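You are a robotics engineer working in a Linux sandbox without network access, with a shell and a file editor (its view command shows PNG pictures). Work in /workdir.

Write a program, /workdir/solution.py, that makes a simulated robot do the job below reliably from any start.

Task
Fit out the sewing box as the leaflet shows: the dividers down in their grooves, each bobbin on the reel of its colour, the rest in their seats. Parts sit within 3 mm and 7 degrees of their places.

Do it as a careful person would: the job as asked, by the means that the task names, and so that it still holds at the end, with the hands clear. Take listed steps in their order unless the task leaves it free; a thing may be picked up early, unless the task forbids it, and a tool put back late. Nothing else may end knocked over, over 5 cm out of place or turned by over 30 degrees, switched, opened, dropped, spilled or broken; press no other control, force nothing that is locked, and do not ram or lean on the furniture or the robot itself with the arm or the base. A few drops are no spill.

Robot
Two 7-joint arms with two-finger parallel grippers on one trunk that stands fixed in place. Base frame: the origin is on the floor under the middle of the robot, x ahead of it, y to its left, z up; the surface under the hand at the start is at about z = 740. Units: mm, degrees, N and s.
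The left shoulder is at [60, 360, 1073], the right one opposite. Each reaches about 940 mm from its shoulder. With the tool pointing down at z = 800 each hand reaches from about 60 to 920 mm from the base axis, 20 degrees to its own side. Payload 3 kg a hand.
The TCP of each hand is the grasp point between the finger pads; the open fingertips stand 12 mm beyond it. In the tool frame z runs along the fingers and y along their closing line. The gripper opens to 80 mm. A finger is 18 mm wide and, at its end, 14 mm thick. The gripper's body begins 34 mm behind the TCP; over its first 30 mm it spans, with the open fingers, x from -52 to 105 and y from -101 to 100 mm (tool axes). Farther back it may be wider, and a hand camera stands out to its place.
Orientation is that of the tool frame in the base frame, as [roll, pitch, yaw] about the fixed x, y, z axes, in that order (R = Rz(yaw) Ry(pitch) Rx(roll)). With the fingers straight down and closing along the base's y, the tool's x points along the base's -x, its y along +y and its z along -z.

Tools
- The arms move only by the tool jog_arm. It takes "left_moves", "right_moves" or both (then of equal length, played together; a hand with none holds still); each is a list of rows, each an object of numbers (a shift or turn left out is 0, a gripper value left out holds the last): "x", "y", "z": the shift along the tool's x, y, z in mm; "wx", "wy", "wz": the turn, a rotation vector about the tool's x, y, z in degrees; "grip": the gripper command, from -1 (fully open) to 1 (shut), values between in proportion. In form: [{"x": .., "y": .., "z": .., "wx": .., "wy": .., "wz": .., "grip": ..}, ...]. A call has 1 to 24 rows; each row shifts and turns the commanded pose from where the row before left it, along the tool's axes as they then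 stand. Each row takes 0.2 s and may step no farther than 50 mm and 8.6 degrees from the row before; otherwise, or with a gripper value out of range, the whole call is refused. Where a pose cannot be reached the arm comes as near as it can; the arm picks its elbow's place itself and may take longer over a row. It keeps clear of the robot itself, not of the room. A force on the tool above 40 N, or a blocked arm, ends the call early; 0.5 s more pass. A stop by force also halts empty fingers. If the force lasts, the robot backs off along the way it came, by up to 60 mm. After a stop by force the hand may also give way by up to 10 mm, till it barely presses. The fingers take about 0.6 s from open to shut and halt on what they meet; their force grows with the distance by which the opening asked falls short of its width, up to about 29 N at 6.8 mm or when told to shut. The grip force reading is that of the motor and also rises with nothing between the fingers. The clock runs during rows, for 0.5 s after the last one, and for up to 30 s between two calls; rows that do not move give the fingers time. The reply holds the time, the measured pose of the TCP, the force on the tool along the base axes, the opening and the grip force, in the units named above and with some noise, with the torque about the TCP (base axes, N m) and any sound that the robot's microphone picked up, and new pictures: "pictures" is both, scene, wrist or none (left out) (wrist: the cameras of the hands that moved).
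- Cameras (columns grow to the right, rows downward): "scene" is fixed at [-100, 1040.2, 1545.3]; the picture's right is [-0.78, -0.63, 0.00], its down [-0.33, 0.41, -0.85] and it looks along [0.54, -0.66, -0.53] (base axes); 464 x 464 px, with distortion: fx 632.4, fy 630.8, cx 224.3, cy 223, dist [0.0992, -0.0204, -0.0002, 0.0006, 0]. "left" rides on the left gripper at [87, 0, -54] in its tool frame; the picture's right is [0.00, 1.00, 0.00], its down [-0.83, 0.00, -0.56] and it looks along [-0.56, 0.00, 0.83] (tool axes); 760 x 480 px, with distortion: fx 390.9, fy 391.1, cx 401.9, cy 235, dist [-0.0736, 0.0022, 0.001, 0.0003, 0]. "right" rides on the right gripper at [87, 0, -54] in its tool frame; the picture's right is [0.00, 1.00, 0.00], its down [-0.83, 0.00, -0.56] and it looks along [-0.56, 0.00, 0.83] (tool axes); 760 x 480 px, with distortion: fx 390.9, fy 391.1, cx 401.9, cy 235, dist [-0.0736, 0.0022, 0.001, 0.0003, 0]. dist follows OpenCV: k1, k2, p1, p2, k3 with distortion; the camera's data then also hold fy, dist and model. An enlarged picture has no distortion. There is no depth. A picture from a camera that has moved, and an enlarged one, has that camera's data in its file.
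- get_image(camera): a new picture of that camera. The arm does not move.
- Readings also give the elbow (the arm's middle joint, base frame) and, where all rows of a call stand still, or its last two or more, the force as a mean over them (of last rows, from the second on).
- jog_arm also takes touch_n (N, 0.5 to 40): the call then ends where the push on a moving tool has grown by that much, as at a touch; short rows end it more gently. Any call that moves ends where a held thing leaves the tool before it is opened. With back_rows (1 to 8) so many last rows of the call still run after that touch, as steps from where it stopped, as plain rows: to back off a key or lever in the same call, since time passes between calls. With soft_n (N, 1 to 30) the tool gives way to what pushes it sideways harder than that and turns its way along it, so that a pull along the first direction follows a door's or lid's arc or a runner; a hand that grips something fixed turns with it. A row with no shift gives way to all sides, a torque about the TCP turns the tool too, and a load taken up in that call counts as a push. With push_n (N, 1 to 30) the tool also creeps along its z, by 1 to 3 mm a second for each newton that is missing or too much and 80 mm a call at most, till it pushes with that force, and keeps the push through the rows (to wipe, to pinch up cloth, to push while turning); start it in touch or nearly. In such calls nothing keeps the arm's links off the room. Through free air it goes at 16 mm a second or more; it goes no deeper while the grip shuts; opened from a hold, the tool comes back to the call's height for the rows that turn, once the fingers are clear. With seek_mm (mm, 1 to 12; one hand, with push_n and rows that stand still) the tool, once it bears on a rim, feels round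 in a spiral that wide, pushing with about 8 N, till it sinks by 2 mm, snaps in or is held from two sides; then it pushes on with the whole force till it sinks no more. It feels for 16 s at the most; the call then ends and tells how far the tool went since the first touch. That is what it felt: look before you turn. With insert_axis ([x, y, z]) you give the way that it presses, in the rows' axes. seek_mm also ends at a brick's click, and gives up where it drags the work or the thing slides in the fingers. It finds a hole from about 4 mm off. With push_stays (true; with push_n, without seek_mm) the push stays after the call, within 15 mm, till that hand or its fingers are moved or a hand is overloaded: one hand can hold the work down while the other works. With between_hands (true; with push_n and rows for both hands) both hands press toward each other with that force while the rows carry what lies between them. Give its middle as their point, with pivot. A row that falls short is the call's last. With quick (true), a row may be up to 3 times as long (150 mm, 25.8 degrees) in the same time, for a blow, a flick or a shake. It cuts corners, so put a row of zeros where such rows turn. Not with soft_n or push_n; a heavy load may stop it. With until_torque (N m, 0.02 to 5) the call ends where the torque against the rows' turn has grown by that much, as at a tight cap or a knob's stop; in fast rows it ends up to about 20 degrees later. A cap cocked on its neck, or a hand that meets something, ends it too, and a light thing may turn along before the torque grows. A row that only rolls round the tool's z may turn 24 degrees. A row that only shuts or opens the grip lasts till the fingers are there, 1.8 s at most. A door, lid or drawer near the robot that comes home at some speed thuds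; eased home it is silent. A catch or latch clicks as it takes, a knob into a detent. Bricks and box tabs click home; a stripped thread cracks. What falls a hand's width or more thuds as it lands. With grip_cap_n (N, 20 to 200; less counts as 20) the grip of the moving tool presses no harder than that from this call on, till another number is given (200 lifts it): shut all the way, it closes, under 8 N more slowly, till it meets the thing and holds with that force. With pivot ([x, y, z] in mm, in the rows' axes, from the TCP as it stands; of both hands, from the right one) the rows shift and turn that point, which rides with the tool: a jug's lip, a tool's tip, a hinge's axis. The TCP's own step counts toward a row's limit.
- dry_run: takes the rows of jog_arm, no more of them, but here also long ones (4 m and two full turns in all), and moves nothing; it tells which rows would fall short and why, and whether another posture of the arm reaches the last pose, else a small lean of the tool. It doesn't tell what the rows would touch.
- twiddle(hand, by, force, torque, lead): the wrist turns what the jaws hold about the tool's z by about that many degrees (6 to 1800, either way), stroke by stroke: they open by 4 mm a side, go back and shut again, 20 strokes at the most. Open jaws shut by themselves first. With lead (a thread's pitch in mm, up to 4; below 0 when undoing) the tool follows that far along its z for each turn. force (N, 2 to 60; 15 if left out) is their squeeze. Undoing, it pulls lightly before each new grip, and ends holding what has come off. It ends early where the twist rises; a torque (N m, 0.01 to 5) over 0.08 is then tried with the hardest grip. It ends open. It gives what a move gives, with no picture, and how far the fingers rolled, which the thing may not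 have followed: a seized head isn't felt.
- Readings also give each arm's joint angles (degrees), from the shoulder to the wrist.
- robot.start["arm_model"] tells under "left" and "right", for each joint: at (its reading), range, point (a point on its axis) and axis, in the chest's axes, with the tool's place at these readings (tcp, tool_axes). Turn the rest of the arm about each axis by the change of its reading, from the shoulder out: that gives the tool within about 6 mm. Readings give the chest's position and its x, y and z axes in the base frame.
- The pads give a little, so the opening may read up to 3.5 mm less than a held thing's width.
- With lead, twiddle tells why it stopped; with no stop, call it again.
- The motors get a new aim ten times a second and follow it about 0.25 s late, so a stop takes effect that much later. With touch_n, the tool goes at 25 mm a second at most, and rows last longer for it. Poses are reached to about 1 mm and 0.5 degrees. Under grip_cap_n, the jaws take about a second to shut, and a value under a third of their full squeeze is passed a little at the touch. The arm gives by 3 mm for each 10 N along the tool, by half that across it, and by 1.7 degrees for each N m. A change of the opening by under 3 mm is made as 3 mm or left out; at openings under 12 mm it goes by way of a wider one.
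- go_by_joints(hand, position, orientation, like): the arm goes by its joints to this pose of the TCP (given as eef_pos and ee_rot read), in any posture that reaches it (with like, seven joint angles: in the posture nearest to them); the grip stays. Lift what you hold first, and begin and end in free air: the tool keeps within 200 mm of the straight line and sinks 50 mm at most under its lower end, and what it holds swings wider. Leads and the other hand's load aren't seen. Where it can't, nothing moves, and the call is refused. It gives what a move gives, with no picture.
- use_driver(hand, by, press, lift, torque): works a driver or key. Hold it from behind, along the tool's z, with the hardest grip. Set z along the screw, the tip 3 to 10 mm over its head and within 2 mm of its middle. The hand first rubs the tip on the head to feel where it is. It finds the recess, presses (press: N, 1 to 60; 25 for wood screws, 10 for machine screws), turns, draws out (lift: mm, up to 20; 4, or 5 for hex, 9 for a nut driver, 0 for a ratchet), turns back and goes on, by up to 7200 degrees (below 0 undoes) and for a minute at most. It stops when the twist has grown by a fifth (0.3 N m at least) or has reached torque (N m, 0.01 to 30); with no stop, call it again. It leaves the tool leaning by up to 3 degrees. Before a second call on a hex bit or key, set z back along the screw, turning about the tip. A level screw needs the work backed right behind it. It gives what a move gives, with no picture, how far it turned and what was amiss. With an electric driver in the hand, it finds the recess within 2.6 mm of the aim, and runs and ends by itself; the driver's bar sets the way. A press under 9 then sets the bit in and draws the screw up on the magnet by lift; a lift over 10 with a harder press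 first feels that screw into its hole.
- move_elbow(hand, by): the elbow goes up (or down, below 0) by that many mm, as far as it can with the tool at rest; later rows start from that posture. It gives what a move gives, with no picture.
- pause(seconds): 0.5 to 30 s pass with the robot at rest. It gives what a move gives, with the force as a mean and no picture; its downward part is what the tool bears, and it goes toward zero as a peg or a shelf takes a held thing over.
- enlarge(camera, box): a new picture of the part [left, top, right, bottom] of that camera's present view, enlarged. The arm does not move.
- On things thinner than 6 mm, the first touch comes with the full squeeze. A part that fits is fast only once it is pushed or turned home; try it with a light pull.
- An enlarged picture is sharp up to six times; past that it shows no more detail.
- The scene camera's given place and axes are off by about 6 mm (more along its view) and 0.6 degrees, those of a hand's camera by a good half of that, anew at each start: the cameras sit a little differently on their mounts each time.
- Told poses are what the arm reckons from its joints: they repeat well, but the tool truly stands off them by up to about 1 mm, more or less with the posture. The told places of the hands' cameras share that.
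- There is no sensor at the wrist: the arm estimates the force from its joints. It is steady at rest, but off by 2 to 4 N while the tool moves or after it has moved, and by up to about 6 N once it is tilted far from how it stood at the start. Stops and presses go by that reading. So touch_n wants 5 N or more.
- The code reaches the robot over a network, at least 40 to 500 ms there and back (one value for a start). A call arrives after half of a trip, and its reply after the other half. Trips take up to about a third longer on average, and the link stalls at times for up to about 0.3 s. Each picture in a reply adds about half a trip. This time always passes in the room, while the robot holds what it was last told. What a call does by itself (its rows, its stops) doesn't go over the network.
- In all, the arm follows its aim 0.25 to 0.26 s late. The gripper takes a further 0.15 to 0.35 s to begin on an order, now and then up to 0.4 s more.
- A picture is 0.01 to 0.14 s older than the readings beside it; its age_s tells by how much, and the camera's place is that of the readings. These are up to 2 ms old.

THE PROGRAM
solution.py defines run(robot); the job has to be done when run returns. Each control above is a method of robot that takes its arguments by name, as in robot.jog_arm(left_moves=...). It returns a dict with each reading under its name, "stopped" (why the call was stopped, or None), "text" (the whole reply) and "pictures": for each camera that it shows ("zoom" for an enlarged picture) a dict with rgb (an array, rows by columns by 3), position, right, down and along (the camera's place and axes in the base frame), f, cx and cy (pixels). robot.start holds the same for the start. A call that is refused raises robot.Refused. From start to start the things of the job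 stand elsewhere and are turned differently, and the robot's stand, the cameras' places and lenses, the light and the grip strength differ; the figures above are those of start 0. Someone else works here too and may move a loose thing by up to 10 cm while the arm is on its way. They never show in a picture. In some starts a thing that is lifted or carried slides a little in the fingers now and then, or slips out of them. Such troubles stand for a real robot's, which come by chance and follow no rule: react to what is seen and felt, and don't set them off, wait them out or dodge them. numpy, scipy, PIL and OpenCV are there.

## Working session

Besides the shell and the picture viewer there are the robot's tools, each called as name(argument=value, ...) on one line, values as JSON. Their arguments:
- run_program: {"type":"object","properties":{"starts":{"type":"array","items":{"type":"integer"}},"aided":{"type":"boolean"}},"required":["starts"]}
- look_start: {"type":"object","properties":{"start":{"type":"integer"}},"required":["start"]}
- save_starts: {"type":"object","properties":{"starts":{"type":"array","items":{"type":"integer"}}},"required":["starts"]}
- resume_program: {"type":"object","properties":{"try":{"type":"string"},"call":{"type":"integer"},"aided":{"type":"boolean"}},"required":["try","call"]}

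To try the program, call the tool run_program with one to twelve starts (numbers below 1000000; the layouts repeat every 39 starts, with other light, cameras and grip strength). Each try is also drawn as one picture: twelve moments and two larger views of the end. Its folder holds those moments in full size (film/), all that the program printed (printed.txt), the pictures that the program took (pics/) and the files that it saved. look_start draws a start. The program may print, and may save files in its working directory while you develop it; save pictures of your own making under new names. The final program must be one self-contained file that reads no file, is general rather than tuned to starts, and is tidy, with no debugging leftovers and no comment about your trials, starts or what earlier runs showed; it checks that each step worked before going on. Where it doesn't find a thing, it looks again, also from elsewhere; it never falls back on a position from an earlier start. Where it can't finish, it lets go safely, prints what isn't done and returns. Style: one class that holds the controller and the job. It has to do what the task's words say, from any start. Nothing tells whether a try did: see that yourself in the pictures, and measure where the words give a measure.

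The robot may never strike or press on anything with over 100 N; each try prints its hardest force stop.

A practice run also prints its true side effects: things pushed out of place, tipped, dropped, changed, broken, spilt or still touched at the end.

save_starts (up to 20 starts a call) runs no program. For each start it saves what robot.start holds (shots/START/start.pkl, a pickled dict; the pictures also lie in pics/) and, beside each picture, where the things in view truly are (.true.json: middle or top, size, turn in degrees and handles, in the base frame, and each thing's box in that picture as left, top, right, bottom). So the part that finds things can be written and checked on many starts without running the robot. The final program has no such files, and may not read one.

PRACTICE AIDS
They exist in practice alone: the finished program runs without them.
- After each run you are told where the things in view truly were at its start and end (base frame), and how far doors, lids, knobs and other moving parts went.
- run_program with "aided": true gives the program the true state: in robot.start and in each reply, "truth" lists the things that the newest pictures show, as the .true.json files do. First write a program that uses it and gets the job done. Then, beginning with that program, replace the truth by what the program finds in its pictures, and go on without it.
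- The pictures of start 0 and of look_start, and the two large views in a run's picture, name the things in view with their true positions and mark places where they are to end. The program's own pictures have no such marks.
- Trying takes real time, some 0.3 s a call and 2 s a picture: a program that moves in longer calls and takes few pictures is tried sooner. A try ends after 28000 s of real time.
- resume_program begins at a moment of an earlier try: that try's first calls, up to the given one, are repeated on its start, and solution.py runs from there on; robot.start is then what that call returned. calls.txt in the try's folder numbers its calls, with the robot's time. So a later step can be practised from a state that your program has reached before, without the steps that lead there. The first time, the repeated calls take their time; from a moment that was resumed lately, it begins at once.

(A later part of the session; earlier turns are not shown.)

View /workdir/pics/lsheet0.png

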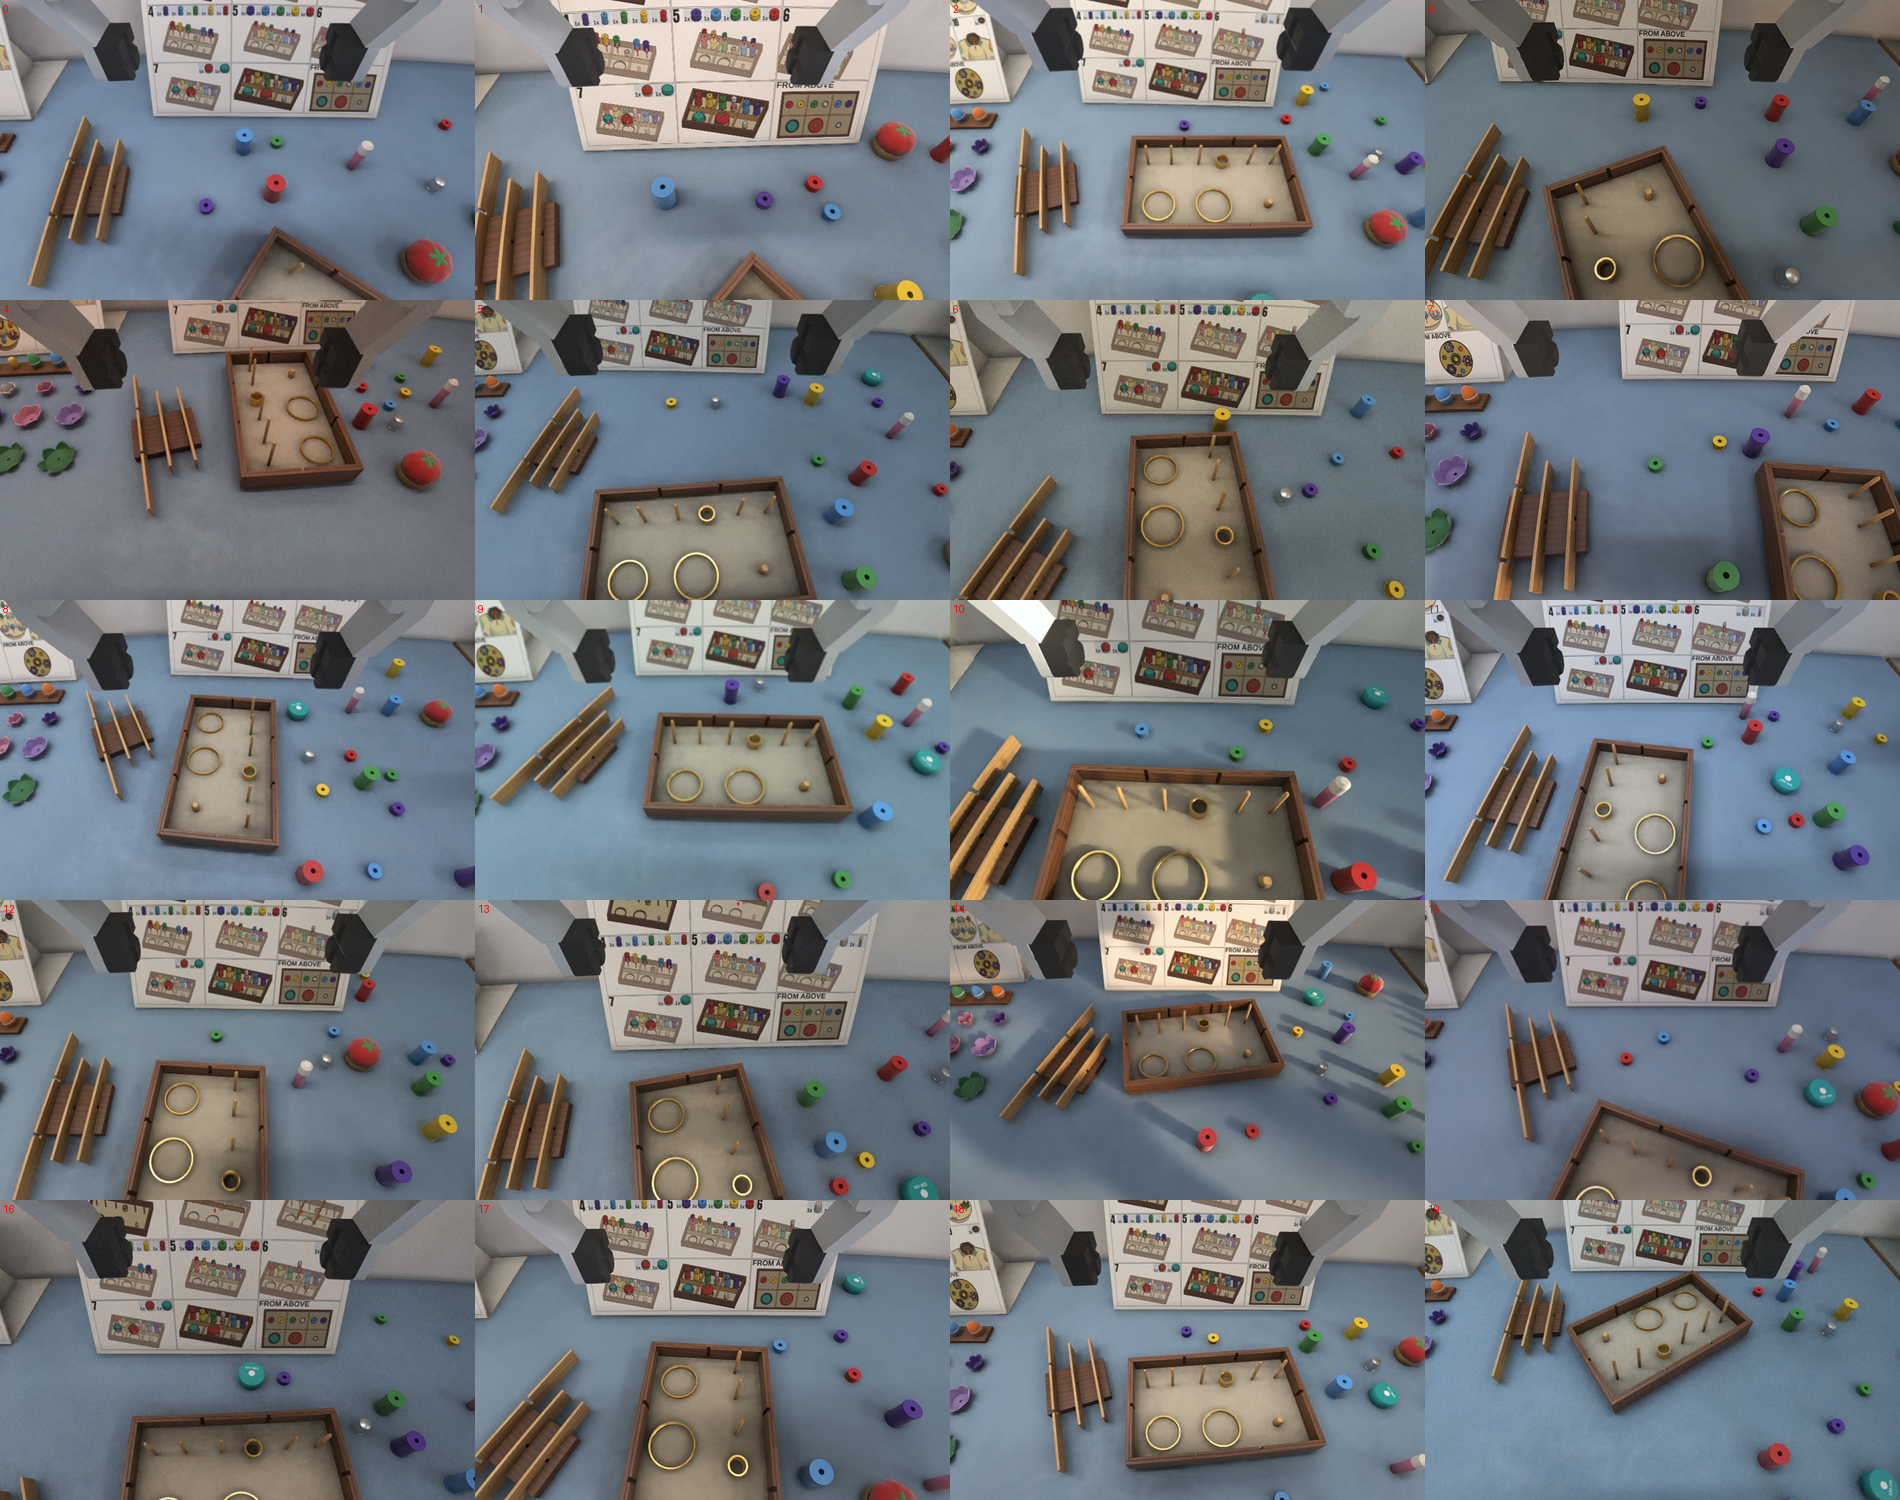

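View /workdir/pics/lsheet1.png

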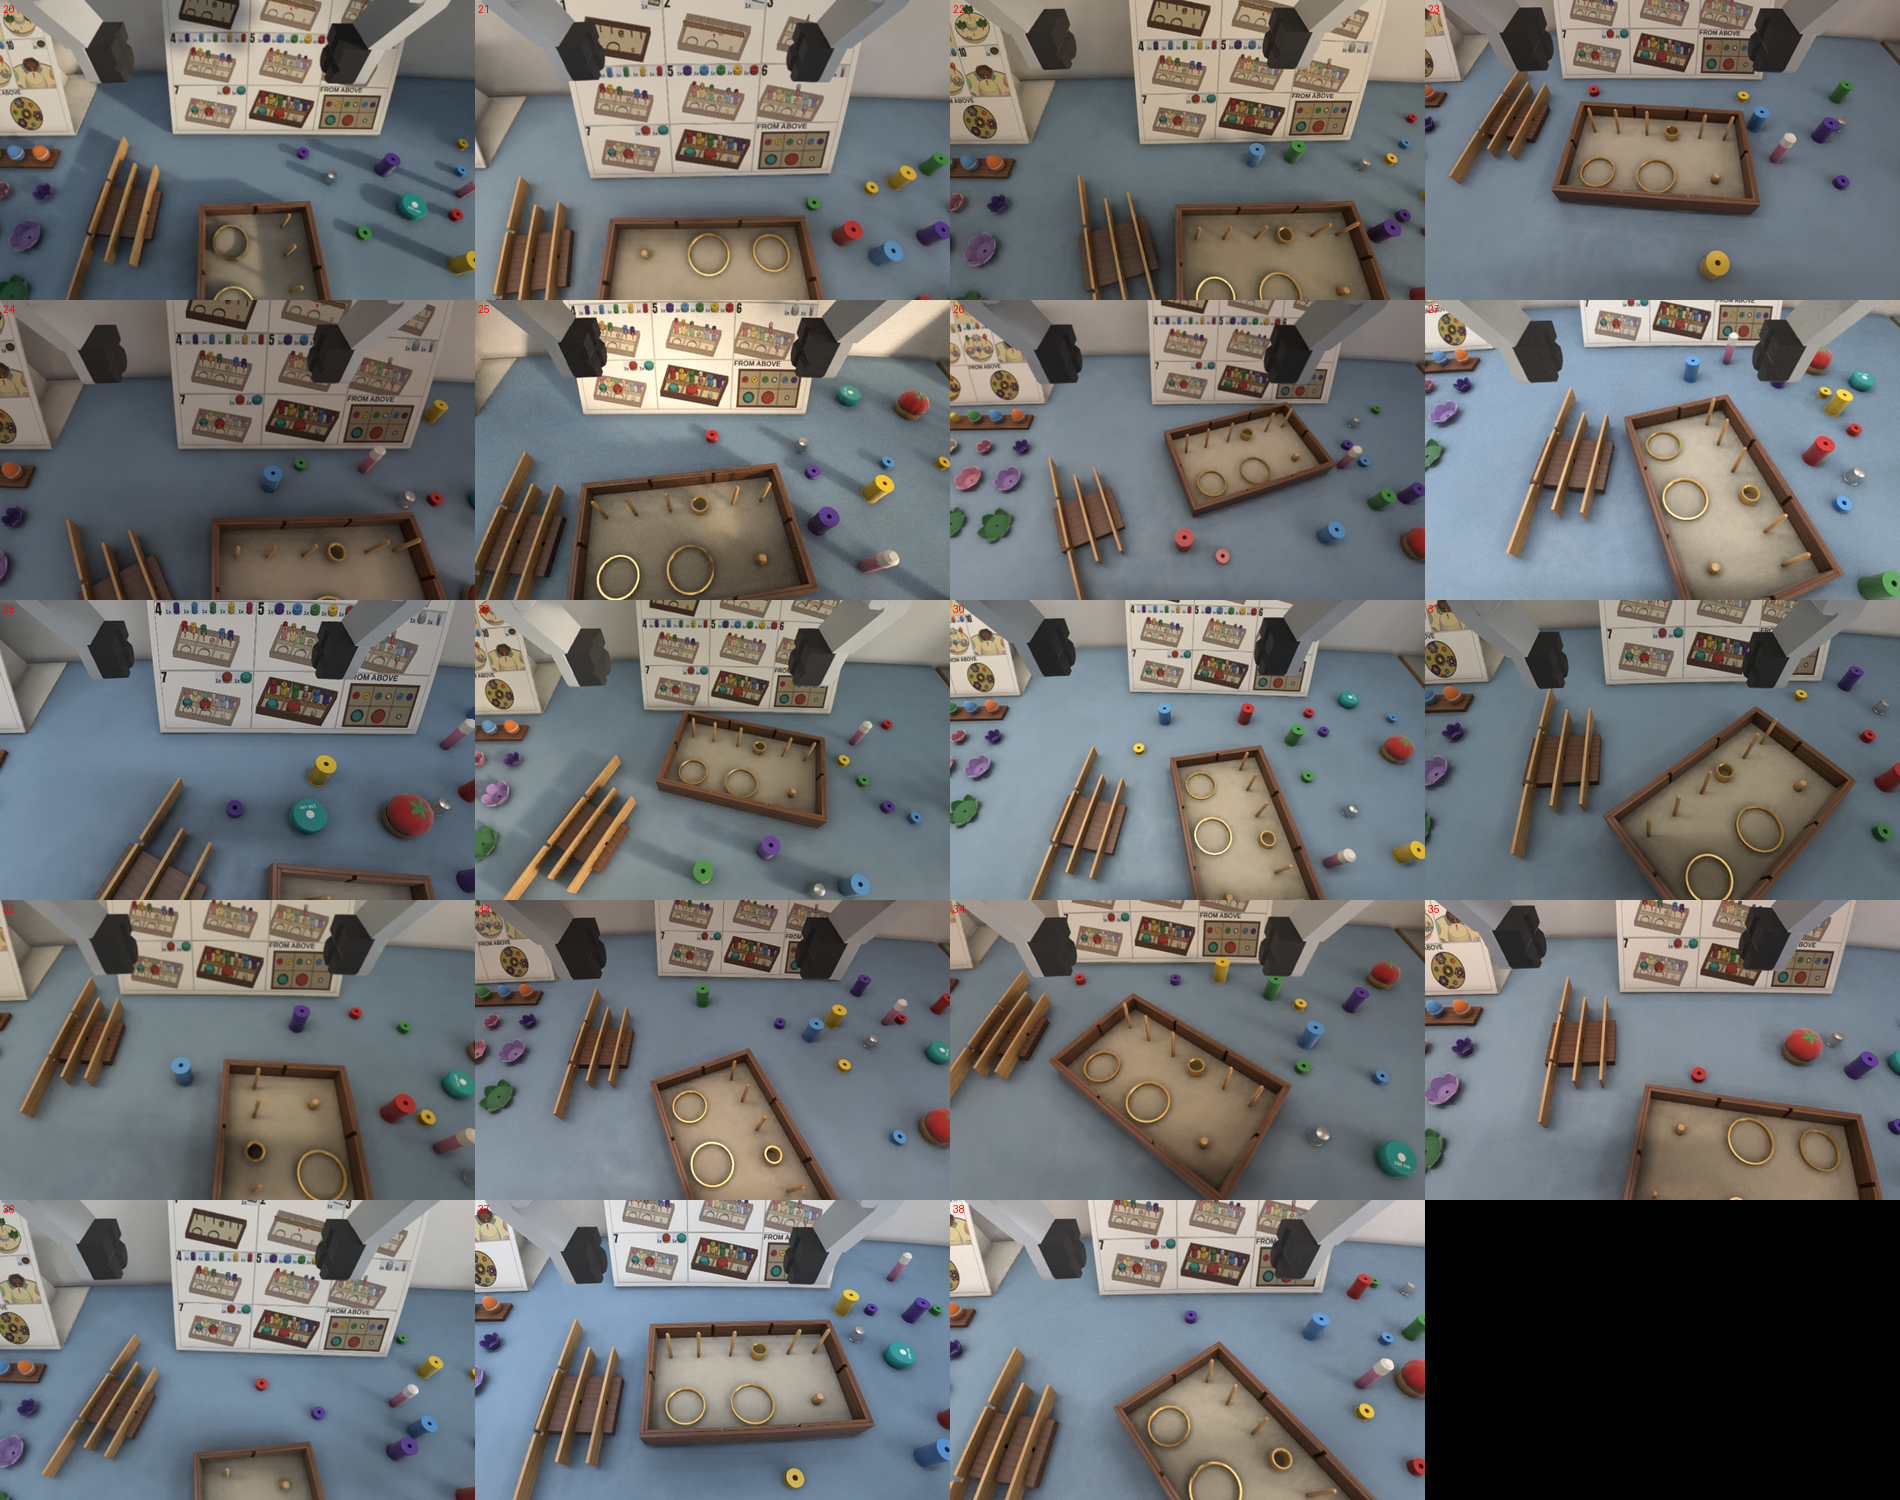

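```bash
cd /workdir; mkdir -p dev; cat > dev/head.py <<'E'
import numpy as np, pickle
from scipy.spatial.transform import Rotation as Rot
def Rof(e): return Rot.from_euler('xyz',e,degrees=True).as_matrix()
def down(yaw,pitch=0): return Rot.from_euler('z',yaw,degrees=True).as_matrix()@Rot.from_euler('y',pitch,degrees=True).as_matrix()@np.diag([-1.,1,-1])
class X:
    def __init__(s,robot): s.robot=robot; s.r=robot.start; s.n=0
    def go(s,h,p,R,grip=None,idle=2,**k):
        r=s.r; p0=np.array(r[h+'_eef_pos']); R0=Rof(r[h+'_ee_rot']); p=np.array(p,float)
        rv=Rot.from_matrix(R0.T@R).as_rotvec(degrees=True)
        n=int(max(1,np.ceil(np.linalg.norm(p-p0)/45),np.ceil(np.linalg.norm(rv)/8)))
        rows=[];Rc=R0
        for i in range(n):
            d=Rc.T@(p-p0)/n
            row=dict(x=d[0],y=d[1],z=d[2],wx=rv[0]/n,wy=rv[1]/n,wz=rv[2]/n)
            if grip is not None: row['grip']=grip
            rows.append({a:float(b) for a,b in row.items()}); Rc=Rc@Rot.from_rotvec(rv/n,degrees=True).as_matrix()
        rows+=[{'x':0.0}]*idle
        while rows:
            s.r=s.robot.jog_arm(**{h+'_moves':rows[:24]},**k); rows=rows[24:]
        print(h,np.round(p,1),s.r[h+'_eef_pos'],s.r[h+'_ee_rot'],s.r[h+'_force'],s.r['stopped'],s.r['time'])
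    def jog(s,h,rows,**k):
        s.r=s.robot.jog_arm(**{h+'_moves':rows},**k)
        print('jog',rows[0],len(rows),s.r[h+'_eef_pos'],s.r[h+'_ee_rot'],s.r[h+'_force'],s.r[h+'_width'],s.r[h+'_finger_force'],s.r['stopped'],s.r['time'])
    def snap(s,h,box=None):
        r=s.robot.get_image(camera=h) if box is None else s.robot.enlarge(camera=h,box=[int(b) for b in box])
        for c,p in r['pictures'].items():
            pickle.dump((h,p,{k:v for k,v in r.items() if k!='pictures'}),open(f'p{s.n:02d}.pkl','wb'))
        print('snap',s.n,h,box,[k for k in r if k!='pictures'] if s.n==0 else '')
        s.n+=1
    def view(s,h,target,yaw,pitch,dist):
        R=down(yaw,pitch); c=np.array(target)-dist*(R@np.array([-.5622,0,.827]))
        s.go(h,c-R@np.array([87,0,-54.]),R)
E
cat dev/head.py > solution.py; cat >> solution.py <<'E'
def run(robot):
    x=X(robot)
    x.go('right',[520,-250,1000],down(0),idle=0)
    for i in range(3): x.jog('right',[{'x':0.0}]*2)
    for i in range(4): x.jog('right',[{'x':0.3},{'x':0.0}])
    for i in range(4): x.jog('right',[{'y':-0.3},{'x':0.0}])
    for g in [0.5,0.0,-0.5,0.8,0.9,1,-1]: x.jog('right',[{'grip':g}])
    print(robot.dry_run(right_moves=[{'x':-500.0}])['text'])
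    r=robot.dry_run(right_moves=[{'x':-50.0}]); print(r)
    # hand seen from the other hand
    x.go('left',[560,250,1100],down(0))
    x.go('right',[520,-250,1100],down(0))
    x.view('left',[490,-250,1140],-90,-55,350); x.snap('left')
    x.go('right',[520,-250,1100],down(90)); x.snap('left')
    x.jog('right',[{'grip':0.4}]); x.snap('left'); x.snap('left',[280,190,520,380])
    x.go('right',[520,-250,1100],down(-90)); x.snap('left')
    x.go('left',[560,250,1100],down(0))
    x.go('right',[450,-400,1050],down(0),grip=-1)
    B=[471,194,760]
    for yaw,pitch,dist in [(0,30,330),(0,0,300),(55,10,280),(-35,10,300),(-90,10,280),(-125,10,280),(-125,-10,240),(55,-10,240),(-35,25,250)]:
        x.view('left',np.array(B)+down(yaw,pitch)@np.array([-40,0,0]),yaw,pitch,dist); x.snap('left')
E
```

```text
(no output)
```

run_program(starts=[0], aided=true)

```text
start 0: the program ran to its end; ended at 75 s after 54 calls; force stops 0; side effects: none; picture: runs/005_start0/film.png
truly, at the start (base frame, mm): sewing box middle [471.0, 194.0, 774.0], turned -35.0 degrees; long divider middle [693.0, 483.0, 759.0], turned 4.0 degrees; short divider middle [695.0, 447.0, 759.0], turned 4.0 degrees; short divider middle [698.0, 411.0, 759.0], turned 4.0 degrees; red cotton reel middle [693.0, 174.0, 760.0], turned -11.0 degrees; red bobbin middle [832.0, -180.0, 746.0], turned 47.0 degrees; yellow cotton reel middle [364.0, -42.0, 760.0], turned 55.0 degrees; yellow bobbin middle [504.0, -216.0, 746.0], turned -144.0 degrees; green cotton reel middle [516.0, -66.0, 760.0], turned -149.0 degrees; green bobbin middle [788.0, 157.0, 746.0], turned -129.0 degrees; blue cotton reel middle [777.0, 215.0, 760.0], turned -106.0 degrees; blue bobbin middle [560.0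, -138.0, 746.0], turned -90.0 degrees; purple cotton reel middle [678.0, -245.0, 760.0], turned -7.0 degrees; purple bobbin middle [673.0, 272.0, 746.0], turned 84.0 degrees; needle tube middle [742.0, 38.0, 772.0], turned 68.0 degrees; round tape measure middle [640.0, -155.0, 750.0], turned -127.0 degrees
truly, at the end (base frame, mm): sewing box middle [471.0, 194.0, 774.0], turned -35.0 degrees; long divider middle [693.0, 483.0, 759.0], turned 4.0 degrees; short divider middle [695.0, 447.0, 759.0], turned 4.0 degrees; short divider middle [698.0, 411.0, 759.0], turned 4.0 degrees; red cotton reel middle [693.0, 174.0, 760.0], turned -11.0 degrees; red bobbin middle [832.0, -180.0, 746.0], turned 47.0 degrees; yellow cotton reel middle [364.0, -42.0, 760.0], turned 55.0 degrees; yellow bobbin middle [504.0, -216.0, 746.0], turned -144.0 degrees; green cotton reel middle [516.0, -66.0, 760.0], turned -149.0 degrees; green bobbin middle [788.0, 157.0, 746.0], turned -129.0 degrees; blue cotton reel middle [777.0, 215.0, 760.0], turned -106.0 degrees; blue bobbin middle [560.0, -138.0, 746.0], turned -90.0 degrees; purple cotton reel middle [678.0, -245.0, 760.0], turned -7.0 degrees; purple bobbin middle [673.0, 272.0, 746.0], turned 84.0 degrees; needle tube middle [742.0, 38.0, 772.0], turned 68.0 degrees; round tape measure middle [640.0, -155.0, 750.0], turned -127.0 degrees
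 -245.0, 760.0], 'size': [27.0, 27.0, 40.0], 'yaw': -7.0, 'tilt': 0, 'foot_top_z': [740.0, 780.0]}, {'name': 'purple bobbin', 'centre': [673.0, 272.0, 746.0], 'size': [21.0, 21.0, 12.0], 'yaw': 84.0, 'tilt': 0, 'foot_top_z': [740.0, 752.0]}, {'name': 'needle tube', 'centre': [742.0, 38.0, 772.0], 'size': [18.0, 18.0, 64.0], 'yaw': 68.0, 'tilt': 0, 'foot_top_z': [740.0, 804.0]}, {'name': 'round tape measure', 'centre': [640.0, -155.0, 750.0], 'size': [44.0, 44.0, 20.0], 'yaw': -127.0, 'tilt': 0, 'foot_top_z': [740.0, 760.0]}], 'pictures': {}}
left [ 560.  250. 1100.] [559.5, 250.1, 1100.0] [-180.0, 0.0, -180.0] [0.9, -0.7, -0.5] None 24.0
right [ 520. -250. 1100.] [519.5, -250.0, 1100.2] [180.0, 0.1, -180.0] [0.0, 0.0, 1.0] None 25.6
left [ 490.     5.8 1185.1] [490.0, 6.0, 1185.8] [179.6, 55.0, 89.7] [2.0, -1.4, -1.4] None 29.2
snap 0 left None ['stopped', 'text', 'taken', 'truth']
right [ 520. -250. 1100.] [520.0, -250.2, 1099.9] [179.9, -0.1, -89.8] [-1.3, 0.6, 3.0] None 32.9
snap 1 left None 
jog {'grip': 0.4} 1 [520.0, -250.3, 1099.9] [179.9, -0.1, -89.8] [-1.4, 0.6, 3.0] 23.8 0.1 None 35.0
snap 2 left None 
snap 3 left [280, 190, 520, 380] 
right [ 520. -250. 1100.] [519.8, -250.3, 1099.8] [179.8, -0.3, 89.7] [0.2, 0.0, 1.1] None 41.9
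snap 4 left None 
left [ 560.  250. 1100.] [560.5, 250.4, 1098.9] [-180.0, -0.5, 179.9] [2.2, -1.0, -0.5] None 45.7
right [ 450. -400. 1050.] [512.5, -260.0, 1097.0] [180.0, 0.1, 96.0] [-1.6, -1.7, 0.5] None 47.4
left [529.8 194.  978.8] [530.6, 193.7, 978.1] [179.9, -29.9, 179.9] [0.0, 0.5, 0.7] None 49.2
snap 5 left None 
left [429.3 194.  954.1] [429.4, 194.0, 954.4] [180.0, -0.1, -179.8] [0.5, 0.6, 0.1] None 51.3
snap 6 left None 
left [471.5 194.7 940.1] [471.5, 194.3, 939.8] [-179.8, -9.9, -125.2] [0.5, 0.1, 0.5] None 53.9
snap 7 left None 
left [465.  198.2 958.4] [465.0, 198.1, 958.7] [-180.0, -9.8, 145.0] [0.0, 1.4, -0.3] None 57.6
snap 8 left None 
left [471.  193.1 940.1] [470.9, 193.4, 940.5] [-179.8, -10.2, 90.0] [1.9, 0.9, 0.3] None 60.2
snap 9 left None 
left [470.5 193.3 940.1] [470.1, 193.6, 939.6] [-180.0, -10.0, 55.0] [1.0, -0.5, 0.1] None 62.5
snap 10 left None 
left [489.9 220.9 900.9] [490.8, 220.6, 901.3] [179.6, 10.2, 55.0] [0.5, 0.2, -0.8] None 64.3
snap 11 left None 
left [452.1 167.1 900.9] [451.4, 167.4, 900.2] [179.8, 10.2, -125.1] [0.1, 2.5, -0.6] None 70.8
snap 12 left None 
left [513.8 164.  904.2] [513.8, 163.9, 904.4] [-179.5, -25.1, 144.8] [1.2, -0.6, -0.1] None 74.5
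snap 13 left None
```

```bash
cd /workdir/runs/005_start0; cut -c1-220 printed.txt | head -26; python3 - <<'E'
import pickle
from PIL import Image
im=Image.new('RGB',(1520,960))
for i,k in enumerate([0,1,3,4]):
    h,p,r=pickle.load(open(f'p{k:02d}.pkl','rb'))
    im.paste(Image.fromarray(p['rgb']).rotate(180),(760*(i%2),480*(i//2)))
im.save('/workdir/pics/a.png')
E
```

```text
right [ 520. -250. 1000.] [519.4, -250.6, 1000.3] [179.8, 0.1, 180.0] [-0.5, 0.2, 1.2] None 1.2
jog {'x': 0.0} 2 [519.6, -250.2, 1000.3] [180.0, 0.0, -180.0] [-0.4, -0.1, 1.5] 79.9 0.1 None 2.2
jog {'x': 0.0} 2 [519.6, -250.2, 1000.4] [180.0, 0.0, -180.0] [-0.5, -0.1, 1.5] 79.9 0.0 None 3.3
jog {'x': 0.0} 2 [519.6, -250.2, 1000.4] [180.0, 0.0, -180.0] [-0.4, 0.0, 1.5] 79.9 0.0 None 4.3
jog {'x': 0.3} 2 [519.6, -250.2, 1000.4] [180.0, 0.0, -180.0] [-0.4, -0.1, 1.5] 79.9 0.0 None 5.3
jog {'x': 0.3} 2 [519.6, -250.2, 1000.4] [180.0, 0.0, -180.0] [-0.4, -0.1, 1.5] 79.9 0.1 None 6.4
jog {'x': 0.3} 2 [519.3, -249.4, 1000.3] [180.0, 0.0, -180.0] [-0.3, -0.1, 1.4] 79.9 0.0 None 7.4
jog {'x': 0.3} 2 [518.3, -250.0, 1000.4] [180.0, 0.0, -180.0] [-0.1, -0.3, 1.5] 79.9 0.1 None 8.5
jog {'y': -0.3} 2 [518.2, -250.0, 1000.3] [180.0, 0.0, -180.0] [-0.2, -0.3, 1.5] 79.9 0.1 None 9.5
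jog {'y': -0.3} 2 [518.2, -250.0, 1000.3] [180.0, 0.0, -180.0] [-0.2, -0.3, 1.5] 79.9 0.1 None 10.5
jog {'y': -0.3} 2 [519.1, -250.8, 1000.4] [180.0, 0.0, -180.0] [-0.1, -0.3, 1.3] 79.9 0.0 None 11.6
jog {'y': -0.3} 2 [519.1, -250.8, 1000.4] [180.0, 0.0, -180.0] [0.0, -0.3, 1.3] 79.9 0.1 None 12.6
jog {'grip': 0.5} 1 [518.8, -250.9, 1000.1] [180.0, 0.0, -180.0] [-0.1, -0.2, 1.5] 20.5 0.0 None 14.0
jog {'grip': 0.0} 1 [518.8, -251.0, 1000.1] [180.0, 0.0, -180.0] [-0.1, -0.2, 1.5] 40.3 0.1 None 15.1
jog {'grip': -0.5} 1 [518.8, -251.0, 1000.1] [180.0, 0.0, -180.0] [-0.1, -0.2, 1.5] 60.4 0.0 None 16.3
jog {'grip': 0.8} 1 [518.8, -251.0, 1000.1] [180.0, 0.0, -180.0] [-0.1, -0.3, 1.6] 7.6 0.1 None 17.7
jog {'grip': 0.9} 1 [518.8, -251.0, 1000.1] [180.0, 0.0, -180.0] [-0.1, -0.2, 1.5] 3.0 0.1 None 19.1
jog {'grip': 1} 1 [518.8, -251.0, 1000.1] [180.0, 0.0, -180.0] [-0.1, -0.3, 1.6] 0.0 22.1 None 20.4
jog {'grip': -1} 1 [518.8, -251.0, 1000.1] [180.0, 0.0, -180.0] [-0.1, -0.2, 1.6] 79.9 0.1 None 22.1
right hand would fall short: row 1 (row 1: the arm is stretched; short by 171.0 mm and 0.0 degrees; no clear posture reaches the last pose from here)
{'stopped': None, 'text': 'every row is in reach', 'every row is in reach': '', 'truth': [{'name': 'sewing box', 'centre': [471.0, 194.0, 774.0], 'size': [280.0, 170.0, 68.0], 'yaw': -35.0, 'tilt': 0, 'foot_top_z': [740.
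left [ 560.  250. 1100.] [559.5, 250.1, 1100.0] [-180.0, 0.0, -180.0] [0.9, -0.7, -0.5] None 24.0
right [ 520. -250. 1100.] [519.5, -250.0, 1100.2] [180.0, 0.1, -180.0] [0.0, 0.0, 1.0] None 25.6
left [ 490.     5.8 1185.1] [490.0, 6.0, 1185.8] [179.6, 55.0, 89.7] [2.0, -1.4, -1.4] None 29.2
snap 0 left None ['stopped', 'text', 'taken', 'truth']
right [ 520. -250. 1100.] [520.0, -250.2, 1099.9] [179.9, -0.1, -89.8] [-1.3, 0.6, 3.0] None 32.9
```

View /workdir/pics/a.png

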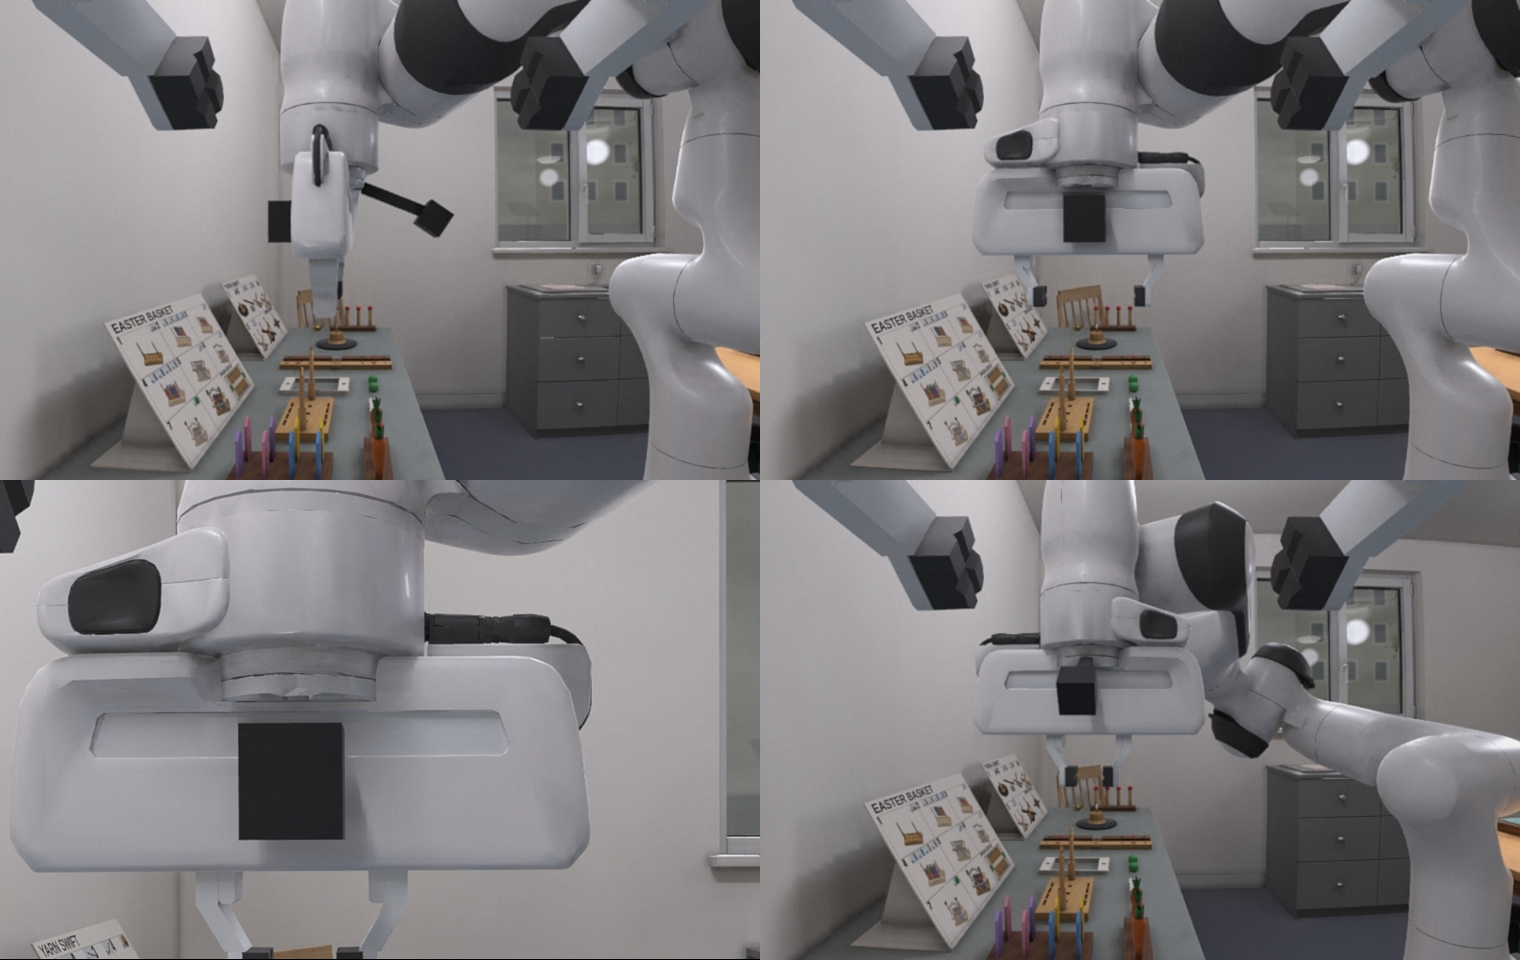

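```bash
cd /workdir/runs/005_start0; python3 - <<'E'
import pickle
from PIL import Image
im=Image.new('RGB',(1520,1440))
for i,k in enumerate([5,6,7,8,11,13]):
    h,p,r=pickle.load(open(f'p{k:02d}.pkl','rb'))
    im.paste(Image.fromarray(p['rgb']),(760*(i%2),480*(i//2)))
im.save('/workdir/pics/a.png')
E
```

```text
(no output)
```

View /workdir/pics/a.png

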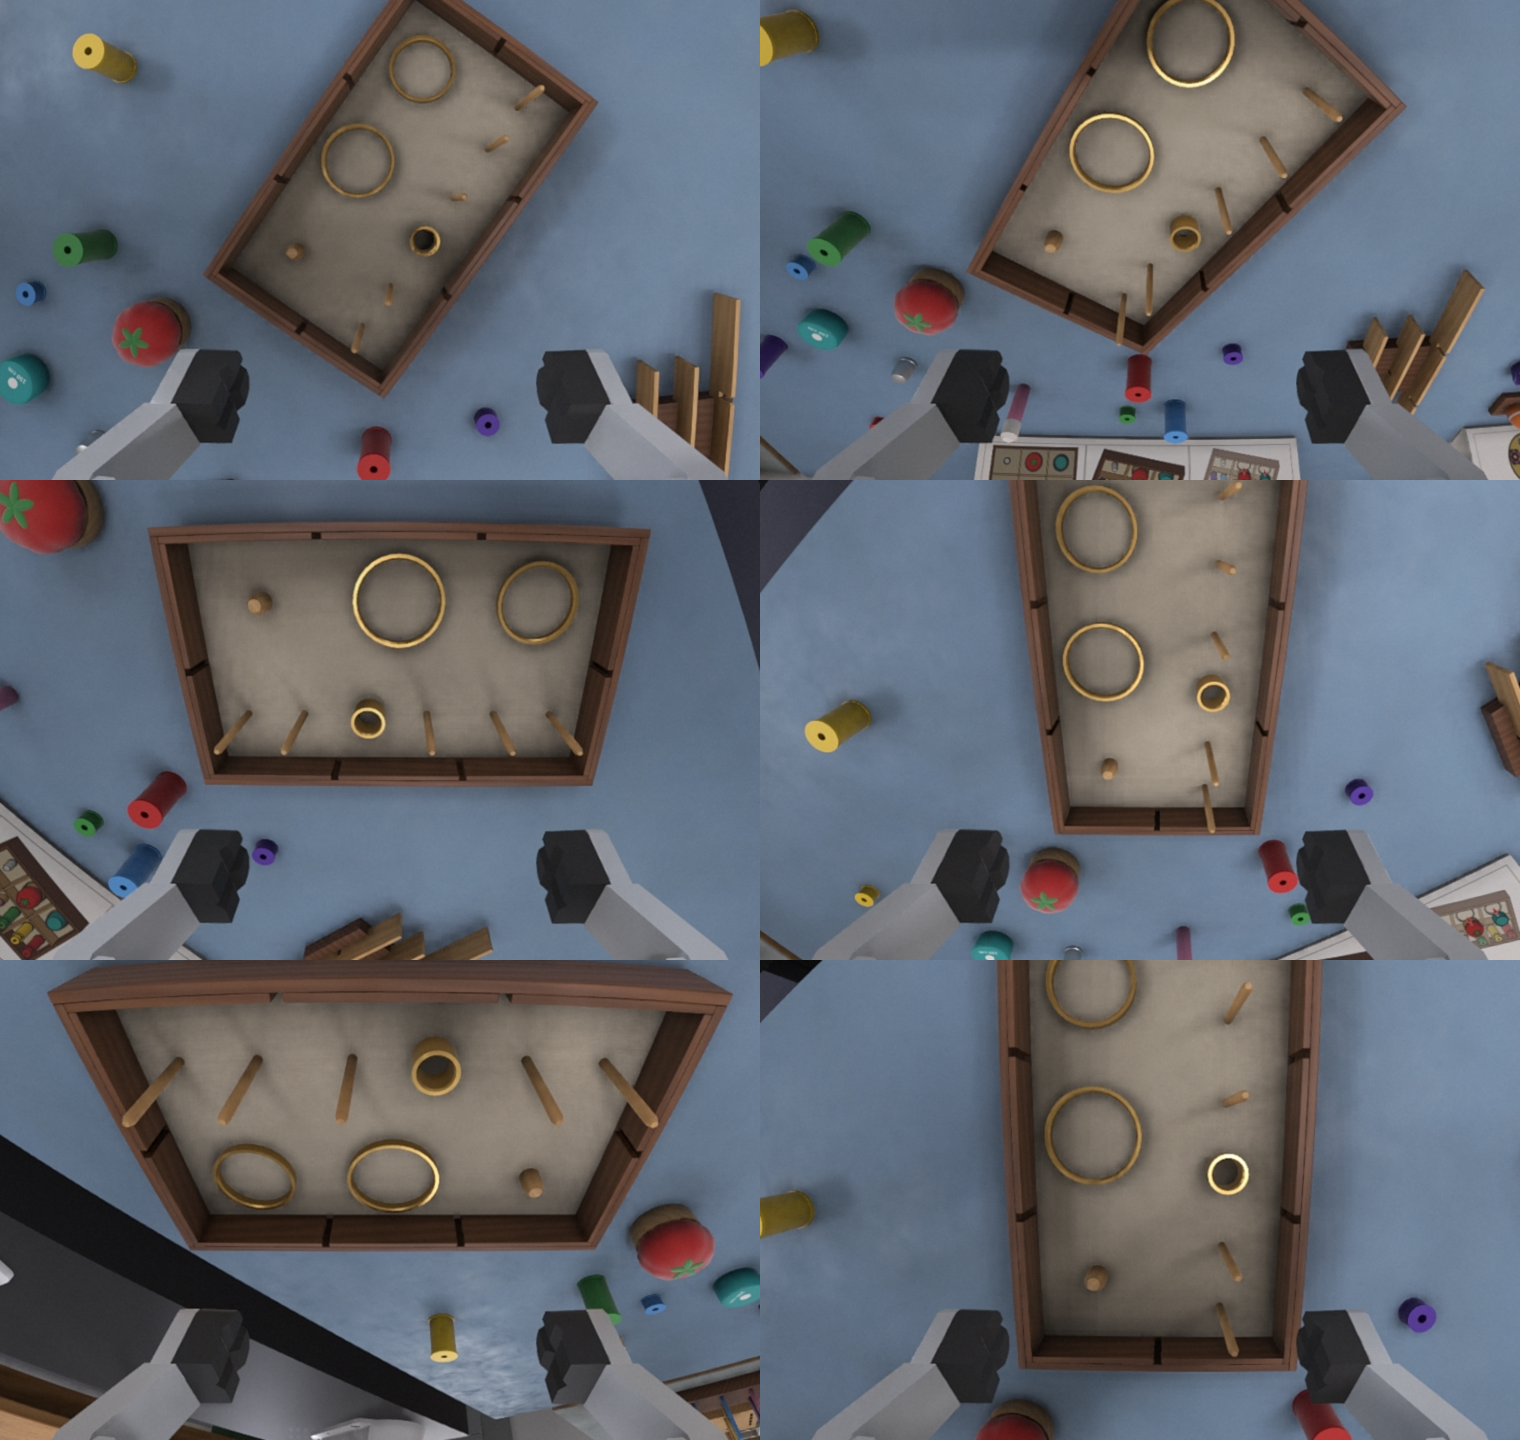

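```bash
cd /workdir
python3 - <<'E'
import pickle,numpy as np
from scipy.spatial.transform import Rotation as Rot
np.set_printoptions(precision=3,suppress=True,linewidth=200)
for s in range(0,39,3):
    d=pickle.load(open(f'/workdir/shots/{s}/start.pkl','rb'))
    for h in ['left','right']:
        p=d['pictures'][h];R=Rot.from_euler('xyz',d[h+'_ee_rot'],degrees=True).as_matrix()
        print(s,h,R.T@(p['position']-d[h+'_eef_pos']),R.T@p['along'],R.T@p['right'],p['f'],p['fy'],p['cx'],p['cy'],p['dist'],p['rgb'].shape,p['model'])
allt=pickle.load(open('/workdir/allt.pkl','rb'))
far=[];
for s in allt:
    for k,v in allt[s].items():
        if 'divider' in k or 'box' in k: continue
        c=np.array(v['centre'][:2]); dl=np.hypot(*(c-[60,360]));dr=np.hypot(*(c-[60,-360]))
        far.append((round(min(dl,dr)),round(dl),round(dr),s,k,c))
far.sort(key=lambda a:-a[0]); 
for f in far[:14]: print(f)
print(np.mean([f[1]<780 for f in far]))
E
```

```text
0 left [ 87.8   0.5 -53.5] [-0.562 -0.     0.827] [-0.  1.  0.] 390.9 391.1 401.9 235.0 [-0.074  0.002  0.001  0.     0.   ] (480, 760, 3) radial
0 right [ 86.8  -0.4 -54.3] [-0.562 -0.     0.827] [0. 1. 0.] 390.9 391.1 401.9 235.0 [-0.074  0.002  0.001  0.     0.   ] (480, 760, 3) radial
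3 left [ 85.5  -0.3 -53.5] [-0.562  0.     0.828] [ 0.  1. -0.] 390.9 391.1 401.9 235.0 [-0.074  0.002  0.001  0.     0.   ] (480, 760, 3) radial
3 right [ 86.4  -0.  -54. ] [-0.562  0.     0.827] [-0.  1. -0.] 390.9 391.1 401.9 235.0 [-0.074  0.002  0.001  0.     0.   ] (480, 760, 3) radial
6 left [ 85.4   0.3 -53.4] [-0.563 -0.001  0.827] [0.    1.    0.002] 390.9 391.1 401.9 235.0 [-0.074  0.002  0.001  0.     0.   ] (480, 760, 3) radial
6 right [ 86.806   0.343 -54.351] [-0.563 -0.001  0.827] [0.    1.    0.001] 390.9 391.1 401.9 235.0 [-0.074  0.002  0.001  0.     0.   ] (480, 760, 3) radial
9 left [ 85.6  -1.3 -53.4] [-0.563 -0.001  0.826] [-0.002  1.     0.   ] 390.9 391.1 401.9 235.0 [-0.074  0.002  0.001  0.     0.   ] (480, 760, 3) radial
9 right [ 86.7   0.5 -54.1] [-0.563 -0.001  0.826] [-0.001  1.     0.   ] 390.9 391.1 401.9 235.0 [-0.074  0.002  0.001  0.     0.   ] (480, 760, 3) radial
12 left [ 86.998  -1.252 -53.5  ] [-0.562  0.001  0.827] [ 0.     1.    -0.001] 390.9 391.1 401.9 235.0 [-0.074  0.002  0.001  0.     0.   ] (480, 760, 3) radial
12 right [ 86.5   0.1 -54.3] [-0.563  0.001  0.827] [-0.     1.    -0.001] 390.9 391.1 401.9 235.0 [-0.074  0.002  0.001  0.     0.   ] (480, 760, 3) radial
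15 left [ 85.     -0.248 -53.4  ] [-0.561  0.001  0.828] [-0.     1.    -0.001] 390.9 391.1 401.9 235.0 [-0.074  0.002  0.001  0.     0.   ] (480, 760, 3) radial
15 right [ 86.897   0.297 -54.448] [-0.562  0.     0.827] [-0.     1.    -0.001] 390.9 391.1 401.9 235.0 [-0.074  0.002  0.001  0.     0.   ] (480, 760, 3) radial
18 left [ 85.3  -0.8 -53.7] [-0.562 -0.001  0.827] [-0.001  1.     0.   ] 390.9 391.1 401.9 235.0 [-0.074  0.002  0.001  0.     0.   ] (480, 760, 3) radial
18 right [ 86.8   0.6 -54.4] [-0.562 -0.001  0.827] [-0.001  1.    -0.   ] 390.9 391.1 401.9 235.0 [-0.074  0.002  0.001  0.     0.   ] (480, 760, 3) radial
21 left [ 85.2  -0.8 -53.3] [-0.562 -0.     0.827] [-0.  1.  0.] 390.9 391.1 401.9 235.0 [-0.074  0.002  0.001  0.     0.   ] (480, 760, 3) radial
21 right [ 86.5   0.2 -54.3] [-0.561 -0.     0.828] [-0.  1.  0.] 390.9 391.1 401.9 235.0 [-0.074  0.002  0.001  0.     0.   ] (480, 760, 3) radial
24 left [ 85.    0.8 -53.5] [-0.562 -0.     0.827] [0.    1.    0.001] 390.9 391.1 401.9 235.0 [-0.074  0.002  0.001  0.     0.   ] (480, 760, 3) radial
24 right [ 87.3   0.3 -54.4] [-0.562 -0.     0.827] [0.    1.    0.001] 390.9 391.1 401.9 235.0 [-0.074  0.002  0.001  0.     0.   ] (480, 760, 3) radial
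27 left [ 88.2  -0.5 -53.5] [-0.562 -0.     0.827] [-0.001  1.    -0.   ] 390.9 391.1 401.9 235.0 [-0.074  0.002  0.001  0.     0.   ] (480, 760, 3) radial
27 right [ 85.895  -0.3   -54.35 ] [-0.563  0.     0.827] [0. 1. 0.] 390.9 391.1 401.9 235.0 [-0.074  0.002  0.001  0.     0.   ] (480, 760, 3) radial
30 left [ 87.7  -0.7 -53.5] [-0.561 -0.     0.828] [-0.  1.  0.] 390.9 391.1 401.9 235.0 [-0.074  0.002  0.001  0.     0.   ] (480, 760, 3) radial
30 right [ 86.694   0.3   -53.949] [-0.562 -0.     0.827] [-0.  1.  0.] 390.9 391.1 401.9 235.0 [-0.074  0.002  0.001  0.     0.   ] (480, 760, 3) radial
33 left [ 87.5  -0.  -53.2] [-0.56   0.002  0.828] [ 0.002  1.    -0.001] 390.9 391.1 401.9 235.0 [-0.074  0.002  0.001  0.     0.   ] (480, 760, 3) radial
33 right [ 86.4  -0.  -54.1] [-0.561  0.002  0.828] [ 0.002  1.    -0.001] 390.9 391.1 401.9 235.0 [-0.074  0.002  0.001  0.     0.   ] (480, 760, 3) radial
36 left [ 86.7   1.4 -53.5] [-0.564 -0.001  0.826] [-0.     1.     0.001] 390.9 391.1 401.9 235.0 [-0.074  0.002  0.001  0.     0.   ] (480, 760, 3) radial
36 right [ 87.2  -0.4 -53.9] [-0.563 -0.001  0.826] [-0.001  1.     0.   ] 390.9 391.1 401.9 235.0 [-0.074  0.002  0.001  0.     0.   ] (480, 760, 3) radial
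(894, 1001, 894, 14, 'blue cotton reel', array([ 927., -141.]))
(885, 1027, 885, 17, 'round tape measure', array([ 928., -189.]))
(879, 996, 879, 8, 'yellow cotton reel', array([ 914., -152.]))
(873, 949, 873, 5, 'blue bobbin', array([892., -96.]))
(872, 895, 872, 23, 'red cotton reel', array([866., -28.]))
(869, 995, 869, 6, 'blue cotton reel', array([ 906., -163.]))
(857, 863, 857, 27, 'purple bobbin', array([841.,  -7.]))
(856, 856, 866, 34, 'red cotton reel', array([842.,  13.]))
(855, 967, 855, 12, 'yellow bobbin', array([ 887., -142.]))
(853, 982, 853, 2, 'blue bobbin', array([ 890., -165.]))
(842, 921, 842, 16, 'green bobbin', array([860., -97.]))
(842, 990, 842, 38, 'green bobbin', array([ 884., -189.]))
(839, 952, 839, 36, 'green bobbin', array([ 870., -141.]))
(838, 838, 937, 6, 'yellow cotton reel', array([863., 122.]))
0.6538461538461539
```

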